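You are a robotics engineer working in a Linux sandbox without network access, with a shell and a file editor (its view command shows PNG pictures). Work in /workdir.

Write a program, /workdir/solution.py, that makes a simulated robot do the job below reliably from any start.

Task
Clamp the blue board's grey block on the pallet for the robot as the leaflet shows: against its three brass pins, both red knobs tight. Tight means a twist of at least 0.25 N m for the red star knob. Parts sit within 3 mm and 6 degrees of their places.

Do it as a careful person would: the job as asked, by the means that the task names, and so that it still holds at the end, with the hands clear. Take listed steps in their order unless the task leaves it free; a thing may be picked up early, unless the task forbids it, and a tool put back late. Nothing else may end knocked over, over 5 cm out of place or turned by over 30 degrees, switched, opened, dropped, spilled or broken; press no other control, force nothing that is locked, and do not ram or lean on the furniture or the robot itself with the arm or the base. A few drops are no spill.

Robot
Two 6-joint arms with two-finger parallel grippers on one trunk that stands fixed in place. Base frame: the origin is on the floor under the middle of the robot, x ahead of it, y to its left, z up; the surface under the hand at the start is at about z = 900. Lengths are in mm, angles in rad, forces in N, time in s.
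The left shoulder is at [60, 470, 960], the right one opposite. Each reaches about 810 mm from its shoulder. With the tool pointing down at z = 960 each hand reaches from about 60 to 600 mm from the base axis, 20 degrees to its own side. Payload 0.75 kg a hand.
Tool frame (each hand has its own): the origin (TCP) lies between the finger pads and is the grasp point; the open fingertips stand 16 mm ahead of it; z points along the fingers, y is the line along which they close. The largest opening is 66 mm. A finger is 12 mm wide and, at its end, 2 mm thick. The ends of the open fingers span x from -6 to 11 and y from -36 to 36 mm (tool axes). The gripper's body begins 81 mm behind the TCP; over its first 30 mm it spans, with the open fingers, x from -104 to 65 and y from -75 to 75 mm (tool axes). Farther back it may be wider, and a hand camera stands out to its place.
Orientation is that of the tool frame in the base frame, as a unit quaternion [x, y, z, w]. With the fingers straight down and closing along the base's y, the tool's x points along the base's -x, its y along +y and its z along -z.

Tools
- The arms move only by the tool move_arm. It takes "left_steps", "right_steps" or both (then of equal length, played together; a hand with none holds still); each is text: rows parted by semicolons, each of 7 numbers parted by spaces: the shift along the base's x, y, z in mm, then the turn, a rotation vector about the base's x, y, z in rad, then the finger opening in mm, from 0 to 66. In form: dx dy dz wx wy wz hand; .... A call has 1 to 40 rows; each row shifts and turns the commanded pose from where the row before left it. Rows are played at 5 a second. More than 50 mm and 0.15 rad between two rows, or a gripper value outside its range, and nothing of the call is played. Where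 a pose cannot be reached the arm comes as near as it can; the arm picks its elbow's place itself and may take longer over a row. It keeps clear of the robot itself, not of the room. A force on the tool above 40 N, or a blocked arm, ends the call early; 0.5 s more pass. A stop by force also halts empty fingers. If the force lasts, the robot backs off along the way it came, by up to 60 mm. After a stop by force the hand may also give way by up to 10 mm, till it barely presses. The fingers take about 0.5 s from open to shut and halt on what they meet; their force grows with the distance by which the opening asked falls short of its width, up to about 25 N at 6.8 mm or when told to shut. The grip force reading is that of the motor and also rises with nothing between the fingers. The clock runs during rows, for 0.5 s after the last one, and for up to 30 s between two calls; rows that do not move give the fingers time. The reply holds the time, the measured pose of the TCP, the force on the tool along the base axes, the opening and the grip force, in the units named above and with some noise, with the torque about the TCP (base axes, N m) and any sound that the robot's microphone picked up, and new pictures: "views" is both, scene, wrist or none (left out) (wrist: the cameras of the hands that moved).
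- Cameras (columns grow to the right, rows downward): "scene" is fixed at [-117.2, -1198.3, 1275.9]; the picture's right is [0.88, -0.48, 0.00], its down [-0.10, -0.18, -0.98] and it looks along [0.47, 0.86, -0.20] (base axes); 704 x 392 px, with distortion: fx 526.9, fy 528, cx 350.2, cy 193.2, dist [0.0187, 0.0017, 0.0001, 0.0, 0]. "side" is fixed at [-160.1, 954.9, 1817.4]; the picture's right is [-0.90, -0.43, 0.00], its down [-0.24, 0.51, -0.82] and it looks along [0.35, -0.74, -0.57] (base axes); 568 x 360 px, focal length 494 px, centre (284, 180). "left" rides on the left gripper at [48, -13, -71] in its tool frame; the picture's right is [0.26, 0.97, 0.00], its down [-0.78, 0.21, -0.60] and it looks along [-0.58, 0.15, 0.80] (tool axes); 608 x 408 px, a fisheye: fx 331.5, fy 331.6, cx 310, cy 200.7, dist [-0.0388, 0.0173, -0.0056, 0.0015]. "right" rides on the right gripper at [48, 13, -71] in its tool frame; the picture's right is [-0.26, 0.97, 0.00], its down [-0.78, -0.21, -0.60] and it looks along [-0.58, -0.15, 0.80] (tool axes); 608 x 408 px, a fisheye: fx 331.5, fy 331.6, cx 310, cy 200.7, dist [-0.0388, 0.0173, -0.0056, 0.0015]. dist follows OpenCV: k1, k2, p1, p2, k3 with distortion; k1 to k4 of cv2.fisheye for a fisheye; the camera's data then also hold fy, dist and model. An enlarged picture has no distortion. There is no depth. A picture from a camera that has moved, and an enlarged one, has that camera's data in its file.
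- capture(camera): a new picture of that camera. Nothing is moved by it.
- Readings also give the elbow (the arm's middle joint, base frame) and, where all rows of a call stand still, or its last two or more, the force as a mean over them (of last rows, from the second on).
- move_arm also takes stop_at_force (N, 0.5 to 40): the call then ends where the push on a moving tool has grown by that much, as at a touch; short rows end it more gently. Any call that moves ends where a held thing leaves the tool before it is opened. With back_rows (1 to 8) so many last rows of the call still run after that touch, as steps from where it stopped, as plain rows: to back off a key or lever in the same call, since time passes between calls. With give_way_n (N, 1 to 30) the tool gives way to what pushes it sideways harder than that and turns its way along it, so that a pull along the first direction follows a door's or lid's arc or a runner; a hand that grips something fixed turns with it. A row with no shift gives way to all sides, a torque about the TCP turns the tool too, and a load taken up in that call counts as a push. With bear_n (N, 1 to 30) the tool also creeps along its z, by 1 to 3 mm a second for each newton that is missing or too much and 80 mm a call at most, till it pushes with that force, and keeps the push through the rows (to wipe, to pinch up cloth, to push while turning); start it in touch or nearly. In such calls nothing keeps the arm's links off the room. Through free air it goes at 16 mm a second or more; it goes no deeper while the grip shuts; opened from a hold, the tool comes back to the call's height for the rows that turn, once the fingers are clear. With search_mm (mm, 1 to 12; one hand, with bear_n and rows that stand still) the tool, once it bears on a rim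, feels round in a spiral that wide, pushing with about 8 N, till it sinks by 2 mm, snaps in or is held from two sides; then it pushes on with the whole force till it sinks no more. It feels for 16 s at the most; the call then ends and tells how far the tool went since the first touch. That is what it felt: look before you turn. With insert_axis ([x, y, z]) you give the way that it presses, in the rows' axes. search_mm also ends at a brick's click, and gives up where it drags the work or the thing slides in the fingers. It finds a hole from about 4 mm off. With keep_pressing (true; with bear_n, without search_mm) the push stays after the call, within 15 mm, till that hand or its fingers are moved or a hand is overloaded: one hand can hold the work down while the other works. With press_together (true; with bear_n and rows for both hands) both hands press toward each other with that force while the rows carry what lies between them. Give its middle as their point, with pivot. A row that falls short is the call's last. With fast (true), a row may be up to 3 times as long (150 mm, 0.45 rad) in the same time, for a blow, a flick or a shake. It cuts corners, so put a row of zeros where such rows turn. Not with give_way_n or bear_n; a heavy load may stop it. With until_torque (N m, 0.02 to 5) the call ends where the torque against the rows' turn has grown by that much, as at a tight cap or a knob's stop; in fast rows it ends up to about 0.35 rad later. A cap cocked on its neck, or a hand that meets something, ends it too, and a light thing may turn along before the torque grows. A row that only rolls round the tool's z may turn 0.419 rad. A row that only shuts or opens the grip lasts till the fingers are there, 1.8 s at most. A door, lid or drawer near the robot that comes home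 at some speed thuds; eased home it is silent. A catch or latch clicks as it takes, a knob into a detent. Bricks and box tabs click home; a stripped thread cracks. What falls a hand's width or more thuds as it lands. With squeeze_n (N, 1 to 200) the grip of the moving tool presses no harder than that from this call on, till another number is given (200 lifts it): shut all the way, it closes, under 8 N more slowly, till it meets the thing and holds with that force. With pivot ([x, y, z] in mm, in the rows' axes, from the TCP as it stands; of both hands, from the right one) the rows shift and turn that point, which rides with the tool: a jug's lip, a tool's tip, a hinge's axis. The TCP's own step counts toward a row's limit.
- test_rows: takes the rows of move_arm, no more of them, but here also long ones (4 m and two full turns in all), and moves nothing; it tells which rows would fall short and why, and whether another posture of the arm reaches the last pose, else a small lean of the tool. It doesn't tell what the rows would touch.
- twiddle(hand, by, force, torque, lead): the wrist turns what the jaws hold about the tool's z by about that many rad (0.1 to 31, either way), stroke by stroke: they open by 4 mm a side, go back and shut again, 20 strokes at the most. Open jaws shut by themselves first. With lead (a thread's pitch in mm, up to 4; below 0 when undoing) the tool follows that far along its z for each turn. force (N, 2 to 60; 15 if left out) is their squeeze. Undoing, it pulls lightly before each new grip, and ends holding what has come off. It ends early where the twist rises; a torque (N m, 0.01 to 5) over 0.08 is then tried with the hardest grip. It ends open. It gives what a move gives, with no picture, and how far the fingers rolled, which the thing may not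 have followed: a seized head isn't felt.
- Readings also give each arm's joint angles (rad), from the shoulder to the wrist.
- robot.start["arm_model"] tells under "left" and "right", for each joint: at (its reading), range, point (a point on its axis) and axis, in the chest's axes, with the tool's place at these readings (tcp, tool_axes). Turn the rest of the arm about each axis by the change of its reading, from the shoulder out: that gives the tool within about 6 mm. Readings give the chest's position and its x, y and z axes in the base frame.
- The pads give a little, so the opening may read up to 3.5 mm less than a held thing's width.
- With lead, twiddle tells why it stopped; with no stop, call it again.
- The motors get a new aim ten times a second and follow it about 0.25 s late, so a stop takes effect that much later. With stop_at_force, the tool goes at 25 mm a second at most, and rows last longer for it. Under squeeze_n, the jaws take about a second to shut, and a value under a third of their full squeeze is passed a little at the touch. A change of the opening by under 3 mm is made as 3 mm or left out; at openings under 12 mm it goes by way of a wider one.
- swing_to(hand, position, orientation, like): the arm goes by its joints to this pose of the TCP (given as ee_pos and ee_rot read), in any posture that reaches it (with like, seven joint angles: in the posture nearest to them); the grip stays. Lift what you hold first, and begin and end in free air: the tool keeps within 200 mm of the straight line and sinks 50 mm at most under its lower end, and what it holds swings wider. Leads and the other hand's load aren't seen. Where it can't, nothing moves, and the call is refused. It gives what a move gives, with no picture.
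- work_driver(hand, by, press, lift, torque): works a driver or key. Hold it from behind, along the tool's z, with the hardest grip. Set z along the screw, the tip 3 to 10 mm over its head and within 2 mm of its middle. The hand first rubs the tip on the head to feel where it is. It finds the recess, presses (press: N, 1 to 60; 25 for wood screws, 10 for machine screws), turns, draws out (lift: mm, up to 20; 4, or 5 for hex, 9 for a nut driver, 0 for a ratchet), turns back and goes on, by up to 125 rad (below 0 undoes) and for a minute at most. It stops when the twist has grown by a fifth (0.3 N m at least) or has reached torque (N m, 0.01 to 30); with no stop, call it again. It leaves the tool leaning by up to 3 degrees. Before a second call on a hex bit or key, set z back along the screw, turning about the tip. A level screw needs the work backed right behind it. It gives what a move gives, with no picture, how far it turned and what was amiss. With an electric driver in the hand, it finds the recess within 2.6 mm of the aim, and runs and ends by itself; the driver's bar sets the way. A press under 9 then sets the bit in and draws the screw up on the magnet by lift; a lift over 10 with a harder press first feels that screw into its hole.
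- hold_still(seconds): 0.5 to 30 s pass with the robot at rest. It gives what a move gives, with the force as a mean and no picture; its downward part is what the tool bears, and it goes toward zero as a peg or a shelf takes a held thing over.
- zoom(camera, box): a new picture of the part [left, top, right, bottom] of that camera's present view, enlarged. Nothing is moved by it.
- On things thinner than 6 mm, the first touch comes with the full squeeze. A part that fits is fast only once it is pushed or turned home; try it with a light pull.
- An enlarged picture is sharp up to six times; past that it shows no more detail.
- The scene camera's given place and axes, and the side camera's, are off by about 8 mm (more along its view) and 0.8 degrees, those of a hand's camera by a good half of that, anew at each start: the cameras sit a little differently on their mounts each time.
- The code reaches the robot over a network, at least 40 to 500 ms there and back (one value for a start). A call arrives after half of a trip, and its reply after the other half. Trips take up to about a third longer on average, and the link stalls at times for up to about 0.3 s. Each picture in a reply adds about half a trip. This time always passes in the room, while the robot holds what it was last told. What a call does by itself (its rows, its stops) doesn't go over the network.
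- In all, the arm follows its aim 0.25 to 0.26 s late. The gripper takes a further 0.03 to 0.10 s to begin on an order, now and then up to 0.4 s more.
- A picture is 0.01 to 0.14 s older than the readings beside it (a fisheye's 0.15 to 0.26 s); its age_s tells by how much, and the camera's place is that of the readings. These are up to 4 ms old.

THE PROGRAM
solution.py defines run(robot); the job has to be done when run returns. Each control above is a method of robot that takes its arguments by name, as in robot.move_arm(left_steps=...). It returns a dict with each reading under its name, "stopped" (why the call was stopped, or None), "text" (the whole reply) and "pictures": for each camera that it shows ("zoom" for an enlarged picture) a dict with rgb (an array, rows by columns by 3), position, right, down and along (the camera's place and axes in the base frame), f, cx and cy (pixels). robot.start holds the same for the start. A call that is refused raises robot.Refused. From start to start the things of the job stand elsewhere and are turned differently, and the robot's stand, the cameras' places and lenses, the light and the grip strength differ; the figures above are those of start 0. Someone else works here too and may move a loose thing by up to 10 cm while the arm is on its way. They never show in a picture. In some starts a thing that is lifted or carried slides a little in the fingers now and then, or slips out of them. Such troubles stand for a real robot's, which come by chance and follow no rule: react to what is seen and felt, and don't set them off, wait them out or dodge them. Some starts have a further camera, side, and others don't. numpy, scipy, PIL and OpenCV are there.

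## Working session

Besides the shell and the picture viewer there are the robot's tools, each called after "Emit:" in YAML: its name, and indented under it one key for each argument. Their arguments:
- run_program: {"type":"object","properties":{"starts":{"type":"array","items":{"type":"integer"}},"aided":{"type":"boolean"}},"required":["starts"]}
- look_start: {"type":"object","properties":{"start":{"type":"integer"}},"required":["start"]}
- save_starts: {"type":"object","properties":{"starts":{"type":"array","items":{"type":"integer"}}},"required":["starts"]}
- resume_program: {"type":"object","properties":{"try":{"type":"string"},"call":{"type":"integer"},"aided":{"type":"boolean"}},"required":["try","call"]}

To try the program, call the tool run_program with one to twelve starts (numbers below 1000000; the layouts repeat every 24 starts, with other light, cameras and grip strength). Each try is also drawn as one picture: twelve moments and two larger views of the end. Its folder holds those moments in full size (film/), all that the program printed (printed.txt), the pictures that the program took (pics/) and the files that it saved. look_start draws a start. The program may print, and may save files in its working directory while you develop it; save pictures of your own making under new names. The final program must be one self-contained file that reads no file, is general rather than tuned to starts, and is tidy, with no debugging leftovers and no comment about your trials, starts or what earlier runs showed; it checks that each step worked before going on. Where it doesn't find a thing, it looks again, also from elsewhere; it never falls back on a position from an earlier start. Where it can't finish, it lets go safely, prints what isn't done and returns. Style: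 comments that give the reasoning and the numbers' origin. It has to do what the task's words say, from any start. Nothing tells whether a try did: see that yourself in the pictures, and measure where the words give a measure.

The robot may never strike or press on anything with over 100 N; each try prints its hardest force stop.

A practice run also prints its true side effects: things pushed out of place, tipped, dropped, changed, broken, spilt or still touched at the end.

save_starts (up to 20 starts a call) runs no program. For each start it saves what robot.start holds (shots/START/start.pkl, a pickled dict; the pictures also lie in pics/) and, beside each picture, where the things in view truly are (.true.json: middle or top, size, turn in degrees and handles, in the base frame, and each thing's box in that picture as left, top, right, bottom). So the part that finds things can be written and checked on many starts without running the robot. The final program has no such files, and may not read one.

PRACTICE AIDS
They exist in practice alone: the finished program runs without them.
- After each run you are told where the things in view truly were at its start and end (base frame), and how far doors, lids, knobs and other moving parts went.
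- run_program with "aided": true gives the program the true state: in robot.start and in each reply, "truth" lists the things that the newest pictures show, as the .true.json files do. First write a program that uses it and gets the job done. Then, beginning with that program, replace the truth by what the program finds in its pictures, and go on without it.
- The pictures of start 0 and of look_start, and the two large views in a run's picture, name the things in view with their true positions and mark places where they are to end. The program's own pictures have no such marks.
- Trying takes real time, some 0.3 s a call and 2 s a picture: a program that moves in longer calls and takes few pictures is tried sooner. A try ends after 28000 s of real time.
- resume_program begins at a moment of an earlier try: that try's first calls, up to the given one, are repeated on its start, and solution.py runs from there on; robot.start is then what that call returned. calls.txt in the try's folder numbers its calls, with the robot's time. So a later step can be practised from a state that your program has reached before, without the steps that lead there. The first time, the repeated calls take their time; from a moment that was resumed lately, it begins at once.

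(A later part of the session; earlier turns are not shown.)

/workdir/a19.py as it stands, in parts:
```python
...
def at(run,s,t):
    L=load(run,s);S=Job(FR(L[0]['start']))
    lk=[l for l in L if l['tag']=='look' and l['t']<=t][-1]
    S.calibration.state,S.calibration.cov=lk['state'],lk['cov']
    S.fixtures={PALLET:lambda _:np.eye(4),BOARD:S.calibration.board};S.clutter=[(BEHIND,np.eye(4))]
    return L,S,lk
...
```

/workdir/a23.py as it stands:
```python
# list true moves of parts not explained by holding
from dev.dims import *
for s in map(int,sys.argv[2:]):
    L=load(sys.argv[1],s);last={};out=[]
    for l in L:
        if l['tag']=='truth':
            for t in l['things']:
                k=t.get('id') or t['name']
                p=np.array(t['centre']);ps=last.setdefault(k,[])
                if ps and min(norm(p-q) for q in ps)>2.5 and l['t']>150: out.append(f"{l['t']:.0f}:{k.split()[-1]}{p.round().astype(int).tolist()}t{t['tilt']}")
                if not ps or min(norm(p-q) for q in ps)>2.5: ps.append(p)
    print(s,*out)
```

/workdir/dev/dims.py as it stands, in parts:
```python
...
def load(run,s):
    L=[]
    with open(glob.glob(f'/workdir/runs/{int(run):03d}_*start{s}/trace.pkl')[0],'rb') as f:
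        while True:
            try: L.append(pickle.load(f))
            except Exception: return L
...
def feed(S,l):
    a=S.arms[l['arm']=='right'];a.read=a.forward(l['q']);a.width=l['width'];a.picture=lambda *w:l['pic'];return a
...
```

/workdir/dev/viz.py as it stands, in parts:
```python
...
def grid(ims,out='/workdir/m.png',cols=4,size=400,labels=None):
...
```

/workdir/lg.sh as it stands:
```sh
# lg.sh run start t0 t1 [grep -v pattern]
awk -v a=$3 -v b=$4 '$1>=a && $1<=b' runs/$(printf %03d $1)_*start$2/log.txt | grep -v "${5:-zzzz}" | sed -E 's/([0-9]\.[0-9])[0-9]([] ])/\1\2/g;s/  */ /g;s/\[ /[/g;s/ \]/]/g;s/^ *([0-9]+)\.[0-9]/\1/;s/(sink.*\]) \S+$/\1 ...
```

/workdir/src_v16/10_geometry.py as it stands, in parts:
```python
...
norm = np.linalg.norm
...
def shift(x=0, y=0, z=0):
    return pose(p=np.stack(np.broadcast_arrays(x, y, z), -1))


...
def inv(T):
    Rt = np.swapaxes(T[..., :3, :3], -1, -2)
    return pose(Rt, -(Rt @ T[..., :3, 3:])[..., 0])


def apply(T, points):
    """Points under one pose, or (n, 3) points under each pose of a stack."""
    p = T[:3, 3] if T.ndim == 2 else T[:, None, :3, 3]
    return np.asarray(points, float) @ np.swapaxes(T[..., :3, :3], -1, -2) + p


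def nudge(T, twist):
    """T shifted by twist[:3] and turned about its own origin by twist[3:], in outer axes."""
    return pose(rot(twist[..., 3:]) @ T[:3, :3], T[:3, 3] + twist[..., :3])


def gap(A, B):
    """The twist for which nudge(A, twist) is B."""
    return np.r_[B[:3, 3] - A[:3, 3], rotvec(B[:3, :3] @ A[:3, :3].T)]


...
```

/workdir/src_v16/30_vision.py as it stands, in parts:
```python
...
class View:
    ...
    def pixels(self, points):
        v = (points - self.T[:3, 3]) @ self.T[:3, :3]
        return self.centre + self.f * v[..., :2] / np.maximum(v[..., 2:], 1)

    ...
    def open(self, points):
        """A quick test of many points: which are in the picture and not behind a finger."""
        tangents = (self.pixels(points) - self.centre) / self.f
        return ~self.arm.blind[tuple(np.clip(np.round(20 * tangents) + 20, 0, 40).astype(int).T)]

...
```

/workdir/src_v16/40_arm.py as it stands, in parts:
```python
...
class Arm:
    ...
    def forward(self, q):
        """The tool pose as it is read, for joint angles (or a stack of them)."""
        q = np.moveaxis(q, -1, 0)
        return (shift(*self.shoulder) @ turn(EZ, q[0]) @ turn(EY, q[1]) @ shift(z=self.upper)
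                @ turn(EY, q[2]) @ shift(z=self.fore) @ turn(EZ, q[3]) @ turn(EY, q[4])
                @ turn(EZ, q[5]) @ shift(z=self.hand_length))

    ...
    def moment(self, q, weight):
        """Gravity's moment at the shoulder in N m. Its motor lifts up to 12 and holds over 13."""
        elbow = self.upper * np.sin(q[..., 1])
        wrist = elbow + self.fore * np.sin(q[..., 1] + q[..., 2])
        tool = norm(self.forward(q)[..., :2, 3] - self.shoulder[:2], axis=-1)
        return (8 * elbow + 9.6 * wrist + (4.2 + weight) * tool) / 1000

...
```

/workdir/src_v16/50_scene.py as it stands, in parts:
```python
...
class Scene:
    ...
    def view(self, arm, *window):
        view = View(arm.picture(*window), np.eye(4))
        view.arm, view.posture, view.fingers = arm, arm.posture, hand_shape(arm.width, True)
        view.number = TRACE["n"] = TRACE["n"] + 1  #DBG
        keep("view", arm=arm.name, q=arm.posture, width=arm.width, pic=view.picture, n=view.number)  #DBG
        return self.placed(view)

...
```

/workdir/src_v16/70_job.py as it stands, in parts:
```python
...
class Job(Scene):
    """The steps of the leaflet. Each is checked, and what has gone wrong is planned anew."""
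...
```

```bash
cd /workdir; export OMP_NUM_THREADS=1; ./lg.sh 16 3 60 470 "sink\|reg" | grep -E "SURVEY|pillar" | cut -c1-130; echo; ./lg.sh 16 2 335 385 "sink" | cut -c1-120;echo;  ./lg.sh 16 9 680 735 "sink\|reg" | cut -c1-120; python3 a23.py 16 2 9 | tr ' ' '\n' | paste -sd' ' | grep -oE "[0-9]+:(block|knob)\[[^]]*\]" | paste -sd' '
```

```text
68 SURVEY pallet 3273 0.69
68 SURVEY board 2390 0.74
68 search pillar 14764 10 0.67@[-78. -137. -13.] 0.67@[-78. -137. -13.] 0.67@[-78. -137. -13.] 0.18@[-104. -404. 9.]
68 search pillar 14764 10 0.20@[94. -422. 35.] 0.18@[-104. -406. 13.] 0.10@[-269. -163. 21.] 0.06@[-231. -160. 19.]
68 search pillar 24258 10 0.19@[-104. -404. 10.] 0.18@[92. -422. 36.] 0.15@[25. -49. 90.] 0.10@[-269. -163. 21.]
122 search pillar 24258 13 0.28@[110. -572. -12.] 0.14@[113. -598. -12.] 0.09@[-218. -588. 18.] 0.09@[-264. -170. 20.]
159 search pillar 24258 17 0.32@[111. -559. -16.] 0.24@[111. -576. -12.] 0.17@[110. -611. -14.] 0.17@[100. -470. 16.]
183 search pillar 30658 3 0.31@[-42. 119. 11.] 0.27@[-74. 73. 6.] 0.26@[-66. 15. 4.] 0.26@[-12. 105. 30.]
213 search pillar 30658 7 0.14@[-224. -578. -14.] 0.13@[-225. -519. -15.] 0.13@[-225. -602. -15.] 0.12@[-71. -419. 26.]
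230 search pillar 30658 10 0.28@[108. -559. -14.] 0.22@[111. -479. 21.] 0.16@[85. -423. 40.] 0.16@[78. -435. 37.]
260 search pillar 30658 14 0.35@[109. -559. -15.] 0.26@[108. -569. -12.] 0.17@[89. -442. 35.] 0.17@[89. -427. 34.]
260 SETBACK a pillar is nowhere to be seen
293 search pillar 30658 3 0.30@[-216. -579. -12.] 0.22@[-247. -91. -12.] 0.22@[-246. -80. -14.] 0.20@[-55. -430. 49.]
313 search pillar 30658 7 0.15@[-256. -552. -14.] 0.13@[-243. -603. 18.] 0.12@[-54. -430. 49.] 0.09@[-247. -582. 19.]
343 search pillar 30658 10 0.13@[-55. -429. 48.] 0.13@[-257. -553. -15.] 0.11@[-243. -603. 18.] 0.09@[-221. -627. 18.]
371 search pillar 30658 13 0.31@[111. -558. -17.] 0.23@[108. -568. -15.] 0.21@[108. -576. -14.] 0.18@[117. -445. 69.]
371 SETBACK a pillar is nowhere to be seen
398 search pillar 30658 3 0.38@[67. -261. -10.] 0.28@[67. -258. -2.] 0.25@[68. -249. -14.] 0.19@[68. -264. -0.]
426 search pillar 30658 7 0.58@[68. -251. -14.] 0.57@[68. -251. -14.] 0.35@[68. -255. -14.] 0.34@[69. -254. -7.]

340 reg 38 pallet False 155 0.9 [-0.3 0.1 -0.1 -0.0 -0.0 0.0]
340 refit [38] block 93 0.6 [-1.1 1.8 -0.2 1.3 -1.4 0.4]
340 plan block [-120. -89. 8.] 2 3.2l>[0. 0. 32.]
340 MOVE block left 13.0 46.0 [-120. -89. 8.] [0. 0. 32.]
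354 reg 39 pallet False 156 0.9 [-0.2 -0.5 0. -0.1 0.0 0.1]
354 refit [39] block 52 0.0 [-0.3 0.1 0.0 -0.0 -0.0 1.0]
354 DOUBT 39 block [-119.5 -88.9 7.7] 52 0.06
357 reg 40 pallet False 221 0.9 [-0.0 -0.2 -0.1 0.0 -0.0 0.0]
361 refit [40, 41] block 241 0.0 [1.1 0.2 0.0 -0.5 0.2 -0.6]
361 SETBACK a block is not where it was
372 reg 42 pallet False 238 0.9 [-0.3 -0.5 0.1 -0.0 -0.1 0.0]
372 reg 42 board False 78 0.9 [-0.3 -0.1 0.3 -0.0 0.0 0.0]
377 reg 43 pallet False 108 0.9 [0.8 0.3 0.2 -0.0 0.0 0.1]
377 reg 43 board False 184 0.9 [-0.0 -0.1 -0.0 0.0 -0.0 0.0]
383 reg 44 pallet False 373 0.8 [0.0 -0.0 0.1 0.0 0.0 0.0]
383 reg 44 board False 146 0.9 [0.2 -0.2 0.3 0.0 0.0 -0.0]
383 search block 2878 3 0.76@[-160. 2. 8.] 0.75@[-159. 2. 8.] 0.35@[-160. -1. 8.] 0.28@[-158. -1. 13.]
383 plan block [-160. 2. 8.] 2 3.3l>[0. 0. 32.]
383 MOVE block left 14.8 46.0 [-160. 2. 8.] [0. 0. 32.]

682 refit [90] knob 69 0.6 [-0.7 -2.5 -0.3 0.0 0.1 -0.0]
682 plan knob [-0. -447. 19.] 59 8.4r>[-117. -30. -2.] 5.3r>[0. -66. 98.]
682 plan knob [-111. -99. -2.] 9 5.0l>[0. 66. 98.] 5.3r>[0. -66. 98.]
682 MOVE knob left 44.9 51.0 [-111. -99. -2.] [0. 66. 98.]
696 refit [91] knob 86 0.0 [2.9 2.6 -0.0 -0.0 0.0 -0.]
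696 DOUBT 91 knob [-111.2 -98.7 -2.3] 80 0.00
702 refit [92, 93] knob 165 0.0 [0.4 -0.0 0.0 0.0 0.0 -0.6]
702 SETBACK a knob is not where it was
733 search knob 2899 3 0.70@[-163. -114. -2.] 0.29@[-164. -115. -4.] 0.29@[-164. -113. -1.] 0.20@[-164. -113. -1.]
733 plan knob [-0. -447. 19.] 59 8.8r>[-111. -67. -2.] 5.6r>[0. -66. 98.]
733 plan knob [-163. -114. -2.] 9 5.3l>[0. 66. 98.] 6.0r>[0. -66. 98.]
733 MOVE knob left 37.6 51.0 [-163. -114. -2.] [0. 66. 98.]
304:block[440, -85, 964] 321:block[389, 77, 985] 324:block[391, 79, 975] 341:block[389, 80, 932] 354:block[351, 172, 932] 400:block[353, 173, 947] 404:block[509, 169, 1002] 424:block[511, 171, 956] 725:knob[503, -190, 959] 730:knob[395, 45, 939] 742:knob[391, 47, 915] 769:knob[392, 46, 939] 774:knob[511, 237, 1043] 803:knob[510, 236, 1024] 866:knob[510, 236, 1021] 939:knob[510, 236, 1018] 1014:knob[510, 236, 1015] 1061:knob[502, -270, 957] 1067:knob[428, -52, 956] 1092:knob[426, -50, 935] 1119:knob[510, 103, 1046] 1139:knob[510, 104, 1023] 1261:knob[510, 104, 1020] 1364:knob[510, 104, 1017] 1496:block[508, 172, 956] 1496:knob[506, 105, 1015] 320:block[501, -245, 964] 329:block[444, 65, 969] 332:block[445, 64, 958] 345:block[442, 63, 936] 366:block[440, 64, 951] 375:block[560, 22, 1028] 378:block[560, 22, 995] 402:block[560, 21, 956] 667:knob[560, -351, 959] 672:knob[449, -75, 942] 682:knob[449, -79, 915] 696:knob[397, -94, 915] 762:knob[394, -95, 940] 767:knob[560, 83, 1055] 785:knob[560, 86, 1023] 904:knob[560, 86, 1020] 1012:knob[560, 86, 1017] 1241:knob[563, -432, 958] 1246:knob[564, -48, 1045] 1265:knob[560, -46, 1023] 1412:knob[560, -46, 1020] 1544:knob[560, -46, 1017]
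```

```bash
cd /workdir; export OMP_NUM_THREADS=1; cat src/37_search.py; cat a19.py | head -20; grep -n "def " dev/dims.py
```

```text
# ---------------------------------------------------------------- finding loose things

def sight(cameras, points, near, terrain, blind):
    """How well each camera sees each point: 1 from near, less from afar, 0 if it is hidden."""
    local = apply(inv(cameras), points)
    tangents = local[..., :2] / np.maximum(local[..., 2:], 1)
    u, v = np.moveaxis(np.clip(np.round(20 * tangents) + 20, 0, 40).astype(int), -1, 0)
    rays = cameras[:, None, :3, 3] - points
    probes = points[:, None] + unit(rays)[:, :, None] * np.arange(8, 100, 10)[:, None]
    free = (probes[..., 2] > terrain.height(probes)).all(2)
    return free * ~blind[u, v] * np.minimum(near / norm(rays, axis=2), 1) ** 2


@lru_cache(None)
def stances(thing):
    """The ways for a thing to lie, 15 degrees of yaw apart.

    Each has a line of points under it, its turns as it tips along that line, and for
    each turn the height of its underside over those points.
    """
    found, xs = [], np.arange(-55, 56, 5)
    skin = np.vstack([thing.corners] + [solid.samples[:, :3] for solid in thing.solids])
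    for base in np.eye(4), turn(EX, np.pi), turn(EY, np.pi / 2), turn(EX, np.pi / 2):
        tipped = turn(EY, np.arange(-42, 43, 7) * DEG) @ base
        points = apply(tipped, skin)[:, None]
        underside = np.where(np.abs(points[..., 0] - xs[:, None]) <= 2.5, points[..., 2], np.inf).min(2)
        for yaw in turn(EZ, np.arange(0, 360, 15) * DEG):
            twins = yaw @ base @ thing.twins
            if all(np.abs(twins - turns[6]).max((1, 2)).min() > 0.01 for _, turns, _ in found):
                found.append((np.outer(xs, yaw[:3, 0]), yaw @ tipped, underside))
    return found


def resting_poses(thing, spots, terrain):
    """For each stance, the poses over those spots in which tipping either way lifts the thing."""
    for below, turns, underside in stances(thing):
        z = (terrain.height(spots[:, None] + below)[:, None] - underside).max(2)
        spot, tip = np.nonzero((z[:, 1:-1] < z[:, :-2]) & (z[:, 1:-1] < z[:, 2:]))
        yield shift(*spots[spot, :2].T, z[spot, tip + 1]) @ turns[tip + 1]


@lru_cache(None)
def aspects(thing):
    """28 edge samples of a thing (place, tangent) for each 15 degrees of latitude and longitude."""
    table = np.zeros((13, 24, 56, 3), np.float32)
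    for down, around in np.ndindex(13, 24):
        samples = thing.edges(apply(turn(EZ, 15 * around * DEG) @ turn(EY, 15 * down * DEG), 280 * EZ))
        table[down, around] = samples[np.arange(28) * len(samples) // 28, :6].reshape(56, 3)
    return table


class EdgeMap:
    """For 12 directions, each pixel's distance from an edge that no known thing explains."""

    def __init__(self, view, known):
        self.view = view
        slopes = np.array([cv2.Sobel(view.image, cv2.CV_32F, *way) for way in ((1, 0), (0, 1))])
        channel = (slopes ** 2).sum(0).argmax(2)[None, ..., None]
        dx, dy = np.take_along_axis(slopes, channel, 3)[..., 0] * np.sqrt(150 / (view.image.mean(2) + 40))
        edges = cv2.Canny(dx.astype(np.int16), dy.astype(np.int16), 16, 30, L2gradient=True)
        for shape, T in known:
            samples = view.edges(shape, T, [thing for thing in known if thing[1] is not T])
            ends = [view.pixels(apply(T, samples[:, :3] + way * samples[:, 3:6])) for way in (-3, 3)]
            cv2.polylines(edges, list(np.stack(ends, 1).round().astype(np.int32)), False, 0, 3)
        heading = np.arctan2(dx, -dy)
        self.distances = np.array([
            cv2.distanceTransform(255 - edges * (np.cos(2 * (heading - k * np.pi / 12)) > 0.75), cv2.DIST_L2, 3)
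            for k in range(12)])
        self.distances[:, [0, -1]] = self.distances[:, :, [0, -1]] = 99

    def score(self, thing, poses, slack):
        """For each pose, the share of the thing's outline that has an edge within slack mm."""
        own = (inv(self.view.T) @ poses).astype(np.float32)
        eyes = unit(inv(own)[:, :3, 3])
        down, around = np.round(np.array([np.arccos(eyes[:, 2]), yaw_of(eyes)]) * 12 / np.pi).astype(int)
        samples = aspects(thing)[down, around % 24] @ own[:, :3, :3].swapaxes(1, 2)
        (x, y, z), (dx, dy, dz) = (samples[:, ::2] + own[:, None, :3, 3]).T, samples[:, 1::2].T
        k = np.round(np.arctan2(dy * z - y * dz, dx * z - x * dz) * (12 / np.pi)).astype(int) % 12
        scale = self.view.f / np.maximum(z, 1)
        u, v = (np.clip(offset * scale + float(centre + 0.5), 0, size - 1).astype(int)
                for offset, centre, size in zip((x, y), self.view.centre, self.view.size))
        return np.maximum(1 - self.distances[k, v, u] / (1 + slack * scale), 0).mean(0)


def candidates(thing, spots, views, known, seats, count=10):
    """Fits of a thing that rests over one of the spots or in one of the seats, the best first."""
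    terrain, maps = Terrain(known), [EdgeMap(view, known) for view in views]
    tint, least = thing.colour

    def nearness(middles):
        weights = np.array([view.open(middles) * np.minimum(250 / norm(middles - view.T[:3, 3], axis=1), 1) ** 2
                            for view in views])
        return weights * (weights > 0.25)

    def tinted(poses):
        shares = np.array([view.share(poses[:, :3, 3], tint) for view in views])
        return poses[(nearness(poses[:, :3, 3]) * (shares - least)).sum(0) > 0]

    def score(poses, slack):
        total, weights = np.zeros(len(poses)), nearness(poses[:, :3, 3])
        for edge_map, weight, shown in zip(maps, weights, weights > 0):
            total[shown] += weight[shown] * edge_map.score(thing, poses[shown], slack)
        # A single view cannot tell near from far, so it counts for less than several.
        return total / (weights.sum(0) + 0.5)

    batches = [tinted(batch) if tint.any() else batch for batch in resting_poses(thing, spots, terrain)]
    batches.append(np.reshape(seats, (-1, 4, 4)))
    poses, scores = np.vstack(batches), np.concatenate([score(batch, 6) for batch in batches])
    random, fits = np.random.default_rng(0), []
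    while len(fits) < 3 * count and scores.max(initial=0) > 0.15:
        T = poses[scores.argmax()]
        off = norm(poses[:, :3, 3] - T[:3, 3], axis=1)
        scores[off < 35] *= 0.93  # so that one busy patch does not take up the whole list
        near = np.flatnonzero(off < 9)
        alike = np.einsum("aij,bij->ab", poses[near, :3, :3], (T @ thing.twins)[:, :3, :3]).max(1) > 2.7
        scores[near[alike]] = 0
        for size in 1, 0.7, 0.5, 0.3:
            twists = size * random.normal(size=(120, 6)) * [2.5, 2.5, 0.7, 0, 0, 0.08]
            if 0.02 < abs(T[2, 2]) < 0.999:
                twists[:, 2:5] = size * random.normal(size=(120, 3)) * [2, 0.07, 0.07]
            tries = np.vstack([[T], nudge(T, twists)])
            marks = score(tries, 4 * size)
            T = tries[marks.argmax()]
        fits.append((marks.max(), T))
    fits = [Fit(thing, T, resting_doubt(thing, T), views, known, (5, 3, 3))
            for _, T in sorted(fits, key=lambda fit: -fit[0])[:count]]
    return sorted(fits, key=lambda fit: -fit.merit)


def resting_doubt(thing, T):
    """The covariance of a resting thing's pose: what it rests on fixes its height and tilt."""
    flat = np.abs(T[2, :3]).max() > 0.999 and not (thing.round and abs(T[2, 2]) < 0.9)
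    tip = 0.01 if flat else 0.04
    cov = spread([1, 1, 1, tip, tip, 0.001 if thing.round else 0.04], T[:3, :3] if thing.round else np.eye(3))
    cov[:3, :3] = np.diag(np.square([1.5, 1.5, 0.5 if flat else 1]))
    return cov
from dev.dims import *
def at(run,s,t):
    L=load(run,s);S=Job(FR(L[0]['start']))
    lk=[l for l in L if l['tag']=='look' and l['t']<=t][-1]
    S.calibration.state,S.calibration.cov=lk['state'],lk['cov']
    S.fixtures={PALLET:lambda _:np.eye(4),BOARD:S.calibration.board};S.clutter=[(BEHIND,np.eye(4))]
    return L,S,lk
if __name__=='__main__':
  for s,t in eval(sys.argv[2]):
    L,S,lk=at(sys.argv[1],s,t)
    for l in [l for l in L if l['tag']=='play' and l['t']<=t+.05][-3:]:
        a=S.arms[l['arm']=='right'];T=a.tool_at(l['q'])
        st=apply(inv(T),np.array([[0,66,85.],[0,-66,85]]));h=hand_shape(l['width'])
        print(s,l['t'],l['arm'],l['load'],'w',l['width'],'tcp',T[:3,3],'z',T[:3,2],'studs',st.round(),h.distance(st),l['force'])
5:def campose(c):
8:def draw(v,items,others=(),im=None,crop=False):
20:def refine(make,D,cases,reps=4,sig=2,reach=(6,4,3,3,3,3,3,3)):
46:def load(run,s):
53:    def __init__(s,st): s.start=st
54:def feed(S,l):
58:def surveyed(s,run=None):
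```

```bash
cd /workdir; export OMP_NUM_THREADS=1; cat > a40.py <<'E'
# crops of all views round a world point: run start point t0 t1
from a19 import *
run,s,p,t0,t1=sys.argv[1],int(sys.argv[2]),np.array(eval(sys.argv[3]),float),float(sys.argv[4]),float(sys.argv[5])
L,S,lk=at(run,s,t1);ims=[];labs=[]
for l in L:
    if l['tag']=='view' and t0<=l['t']<=t1:
        v=S.view(feed(S,l));loc=apply(inv(v.T),p);u,w=v.pixels(p[None])[0]
        if loc[2]>0 and 10<u<v.size[0]-10 and 10<w<v.size[1]-10:
            r=int(75*v.f/loc[2]);ims.append(cv2.getRectSubPix(l['pic']['rgb'],(2*r,2*r),(u,w)));labs.append('%d t%.0f d%.0f'%(l['n'],l['t'],norm(loc)))
print(len(ims));grid(ims[:24],cols=8,size=150,labels=labs[:24])
E
python3 a40.py 16 3 "68,-251,-13" 20 430
```

```text
35
```

View /workdir/m.png

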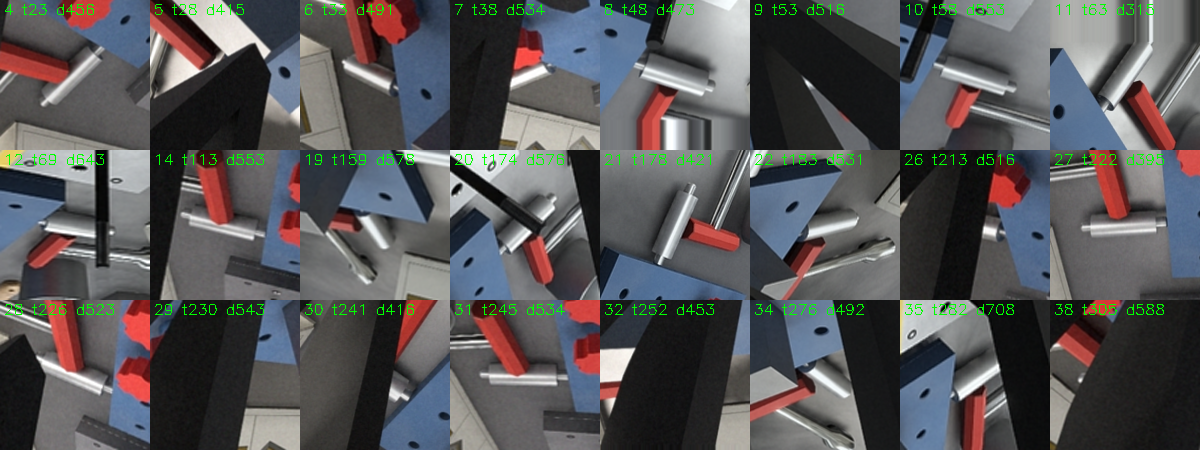

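```bash
cd /workdir; export OMP_NUM_THREADS=1; sed -n '/^class Fit/,$p' src/30_vision.py; cat > a41.py <<'E'
from dev.dims import *
import collections
P=collections.defaultdict(list)
for s in (0,1,3,5,9,2,6,7):
    for x in open(f'runs/016_start{s}/log.txt'):
        w=x.replace('[',' ').replace(']',' ').split()
        if len(w)>2 and w[1]=='MOVE': k=w[2]
        if len(w)>2 and w[1]=='lifted': P[k].append(float(w[-1]))
for k in P: print(k,np.percentile(P[k],[0,10,50,100]))
R=[]
for s in (1,3,9,2,6,7):
    L=load('16',s);a=Job(FR(L[0]['start'])).arms[0]
    R+=[np.r_[a.moment(l['q'],0),(l['aim']-l['q'])*1000] for l in L if l['tag']=='play' and 60<l['width']<63]
R=np.array(R)
for lo,hi in (0,8),(8,9),(9,10),(10,13):
    r=R[(R[:,0]>lo)&(R[:,0]<hi),1:];print(lo,len(r),np.median(r,0).round(),np.percentile(r[:,1],[2,25,75,98]).round(),r.std(0).round())
E
python3 a41.py
```

```text
class Fit:
    """The pose near T that lays a shape's edges on the pictures' edges.

    prior is the covariance of T. The results: T, its covariance cov, the number
    of edge samples in sight (seen) and the share of them that found an edge (support).
    """

    def __init__(self, shape, T, prior, views, others=(), reaches=(14, 9, 6, 4, 3), begin=None):
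        start, stiffness = T, np.linalg.inv(prior)
        self.T = T if begin is None else begin
        self.cov, self.seen, self.support = prior, 0, 0.0
        for reach in reaches:
            found = []
            for view in views:
                samples = view.edges(shape, self.T, others)
                if reach > 25:  # From so far off, only coloured edges can be told from others.
                    samples = samples[np.ptp(samples[:, 9:], axis=1) > 0]
                if len(samples):
                    pixels, normals, J = view.project(samples, self.T)
                    doubt = np.sqrt(((J @ prior) * J).sum(1))
                    found.append((J, *view.match(pixels, normals, samples[:, 9:],
                                                 np.minimum(3 + 3 * doubt, reach))))
            if not found:
                self.seen, self.support = 0, 0.0
                continue
            J, offset, weight = (np.concatenate(column) for column in zip(*found))
            moved, step = gap(start, self.T), np.zeros(6)
            for _ in range(4):
                w = weight / (1 + ((offset - J @ step) / (0.4 * reach)) ** 2) ** 2
                self.cov = np.linalg.inv(J.T @ (J * w[:, None]) + stiffness)
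                step = self.cov @ (J.T @ (w * offset) - stiffness @ moved)
            self.T = nudge(self.T, step)
            self.seen = len(J)
            self.support = np.mean(weight * (np.abs(offset - J @ step) < 1.2))

    @property
    def merit(self):
        """The support, marked down where little of the shape is in sight."""
        return self.support * self.seen / (self.seen + 25)


def best_fit(shape, T, prior, views, others=(), tries=4, reaches=(14, 9, 6, 4, 3)):
    """The best of several fits, begun at poses drawn from the prior and then close round the best."""
    random, begin = np.random.default_rng(0), T
    for far, askew, reaches in (15, 0.3, reaches), (8, 0.015, reaches[-4:]):
        scatter = np.linalg.inv(np.linalg.inv(prior) + np.linalg.inv(spread([far] * 3 + [askew] * 3)))
        twists = random.normal(size=(tries, 6)) @ np.linalg.cholesky(scatter).T
        best = max((Fit(shape, T, prior, views, others, reaches, start)
                    for start in [begin, *nudge(begin, twists[1:])]), key=lambda fit: fit.merit)
        begin = best.T
    return best
pin [-4.03 -3.81 -3.06 -1.49]
block [-8.23 -8.05 -7.54 -2.32]
pillar [-4.25 -3.93 -3.36  0.22]
strap [-6.15 -5.41 -4.71 -3.22]
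knob [-4.69 -3.87 -2.81 -1.04]
0 78 [  3. -41.  34.  -6. -30.  -0.] [-65. -53. -26.  -1.] [ 4. 16. 13.  6. 11.  9.]
8 231 [  4. -28.  13. -11. -19.   4.] [-74. -53. -15.  13.] [ 6. 25. 38. 10. 35. 10.]
9 529 [ -0. -21.  16.   6. -21.  -5.] [-74. -45.  -2.  15.] [ 4. 26. 30. 10. 19. 17.]
10 3 [  2. -33.  47.  -2. -31. -11.] [-45. -39. -23. -14.] [ 0. 13.  8.  3.  3.  5.]
```

```bash
cd /workdir; export OMP_NUM_THREADS=1; cat > a42.py <<'E'
from dev.dims import *
L=load(sys.argv[1],int(sys.argv[2]));a=Job(FR(L[0]['start'])).arms[0]
for l in L:
    if l['tag']=='play' and float(sys.argv[3])<l['t']<float(sys.argv[4]):
        g=gap(a.forward(l['q']),a.forward(l['aim']))
        print('%.0f'%l['t'],len(l['steps']),'w%.0f'%l['width'],((l['aim']-l['q'])*1000).round().astype(int),(g*[1,1,1,1e3,1e3,1e3]).round().astype(int),l['force'].round().astype(int))
E
python3 a42.py 16 6 478 560 | sed 's/  */ /g'
```

```text
479 5 w51 [ -1 -22 -5 6 -6 -10] [ -1 1 11 -5 -32 7] [ 0 0 -3]
480 2 w66 [-4 -1 -3 2 -9 -5] [ 2 -1 2 -2 -11 1] [-2 1 -2]
487 22 w66 [ 0 -17 18 -4 -19 -8] [ -1 0 2 -7 -16 8] [-3 0 -2]
488 1 w66 [ 2 -35 26 -5 -24 -4] [ -4 1 7 -12 -31 6] [ 5 -1 2]
489 1 w66 [ 3 -44 34 -7 -30 -1] [ -5 1 8 -15 -37 3] [5 0 3]
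489 1 w66 [ 3 -37 25 -7 -24 4] [ -3 1 7 -14 -33 0] [ 5 -1 2]
490 1 w66 [ 3 -31 24 -6 -20 7] [ -3 1 5 -11 -25 -4] [ 4 -1 2]
491 0 w36 [ 2 -30 19 -4 -16 2] [ -3 1 6 -9 -26 1] [ 4 -1 1]
503 54 w36 [ 2 -51 31 -2 -32 11] [ -4 1 12 -13 -51 -9] [ 4 -1 0]
505 3 w62 [ 1 -24 25 -5 -24 -1] [ -2 0 2 -10 -22 2] [-2 0 -1]
514 39 w62 [ 0 -37 27 -5 -22 -10] [ -4 0 7 -12 -31 10] [5 0 1]
515 1 w62 [ 0 -26 32 -7 -28 -3] [ -3 -1 1 -11 -19 4] [2 0 1]
516 1 w62 [ 0 -25 30 -9 -25 -1] [ -4 -1 1 -13 -18 2] [1 0 1]
517 0 w36 [ 1 -24 28 -7 -24 -1] [ -3 0 2 -11 -19 2] [1 0 3]
529 54 w36 [ -2 -40 31 -2 -29 7] [ -4 0 7 -10 -37 -8] [ 4 -1 0]
531 3 w62 [ 1 -22 27 -1 -24 -5] [ -2 1 1 -5 -19 6] [3 0 2]
540 39 w62 [ 0 -36 25 -5 -21 -6] [ -4 0 7 -11 -29 6] [ 5 -1 1]
541 1 w62 [ 1 -24 25 -7 -21 -5] [ -3 -1 2 -11 -18 6] [2 0 1]
542 0 w37 [ 0 -24 24 -7 -20 -1] [ -3 -1 2 -11 -18 2] [-1 0 0]
554 54 w36 [ -1 -38 27 -3 -25 7] [ -4 0 7 -10 -34 -8] [ 2 -1 -7]
556 3 w62 [ -1 -23 24 -3 -25 -5] [ -2 -1 2 -8 -24 5] [-1 0 -1]
```

```bash
cd /workdir; export OMP_NUM_THREADS=1; cat > a43.py <<'E'
from dev.dims import *
L=load(sys.argv[1],int(sys.argv[2]));a=Job(FR(L[0]['start'])).arms[0]
prev=None;out=[]
for l in L:
    if l['tag']=='play' and l['arm']=='left' and l['t']<float(sys.argv[3]):
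        W=lambda q:(a.forward(q)@shift(z=-a.hand_length))[:3,3]-a.shoulder
        r=norm(W(l['aim']))-norm(W(l['q']))
        jump=0
        if prev is not None:
            T=a.forward(prev['aim'])
            for s in l['steps']: T=nudge(T,s)
            jump=norm(gap(T,a.forward(l['aim']))[:3])
        if len(l['steps'])>5 or jump>0.1: out.append('%.0f:%.1f(q2 %.1f q5 %.1f)%s'%(l['t'],r,l['q'][2],l['q'][5],' J%.1f'%jump if jump>0.1 else ''))
        prev=l
print(*out,sep=' ')
E
python3 a43.py 16 6 520
```

```text
5:-1.1(q2 1.4 q5 0.0) 46:-3.8(q2 1.3 q5 2.3) 52:-6.0(q2 1.5 q5 0.2) J4.0 57:-4.6(q2 1.4 q5 2.3) J1.3 63:-0.6(q2 0.8 q5 0.6) 68:-4.5(q2 1.1 q5 1.9) 101:1.7(q2 0.9 q5 2.1) J1.1 117:-2.1(q2 1.2 q5 1.5) 140:-2.0(q2 1.2 q5 1.0) 154:-1.9(q2 1.2 q5 1.6) J1.3 176:-3.9(q2 1.4 q5 -0.7) 178:-4.3(q2 1.4 q5 -0.7) J2.4 192:-5.5(q2 1.1 q5 -1.9) 193:-7.4(q2 1.1 q5 -1.9) J3.0 216:-4.4(q2 1.2 q5 -1.9) 217:-5.4(q2 1.2 q5 -1.9) J1.9 221:-3.3(q2 0.5 q5 -2.5) J1.5 223:-2.1(q2 0.5 q5 -2.5) J4.0 238:-2.6(q2 1.2 q5 -1.9) J8.3 254:-2.6(q2 1.2 q5 -1.9) 260:-3.6(q2 0.7 q5 -2.9) 261:-3.9(q2 0.6 q5 -2.9) J3.6 273:-4.4(q2 1.3 q5 -2.4) J6.2 291:-2.6(q2 1.4 q5 -2.4) 299:2.2(q2 0.6 q5 -2.8) 322:-7.1(q2 0.9 q5 1.3) 323:-2.8(q2 0.9 q5 1.3) J2.4 343:-1.1(q2 1.0 q5 1.3) 353:1.6(q2 0.8 q5 -2.6) 373:-3.9(q2 1.1 q5 1.2) 374:-3.6(q2 1.1 q5 1.2) J1.3 390:-4.0(q2 1.1 q5 1.2) J0.7 397:1.4(q2 0.7 q5 -2.4) J0.4 417:-8.3(q2 1.3 q5 -1.7) J4.4 420:-5.7(q2 1.3 q5 -1.7) J6.3 421:-4.6(q2 1.3 q5 -1.7) J1.5 445:-3.6(q2 0.6 q5 -0.1) 446:-2.8(q2 0.6 q5 -0.1) J4.1 459:-7.7(q2 1.5 q5 -1.1) J2.5 460:-4.1(q2 1.5 q5 -1.1) J4.2 473:-3.5(q2 1.7 q5 0.2) 487:-2.8(q2 1.1 q5 -2.5) 503:-5.5(q2 1.2 q5 2.7) 514:-4.8(q2 1.2 q5 -2.5)
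```

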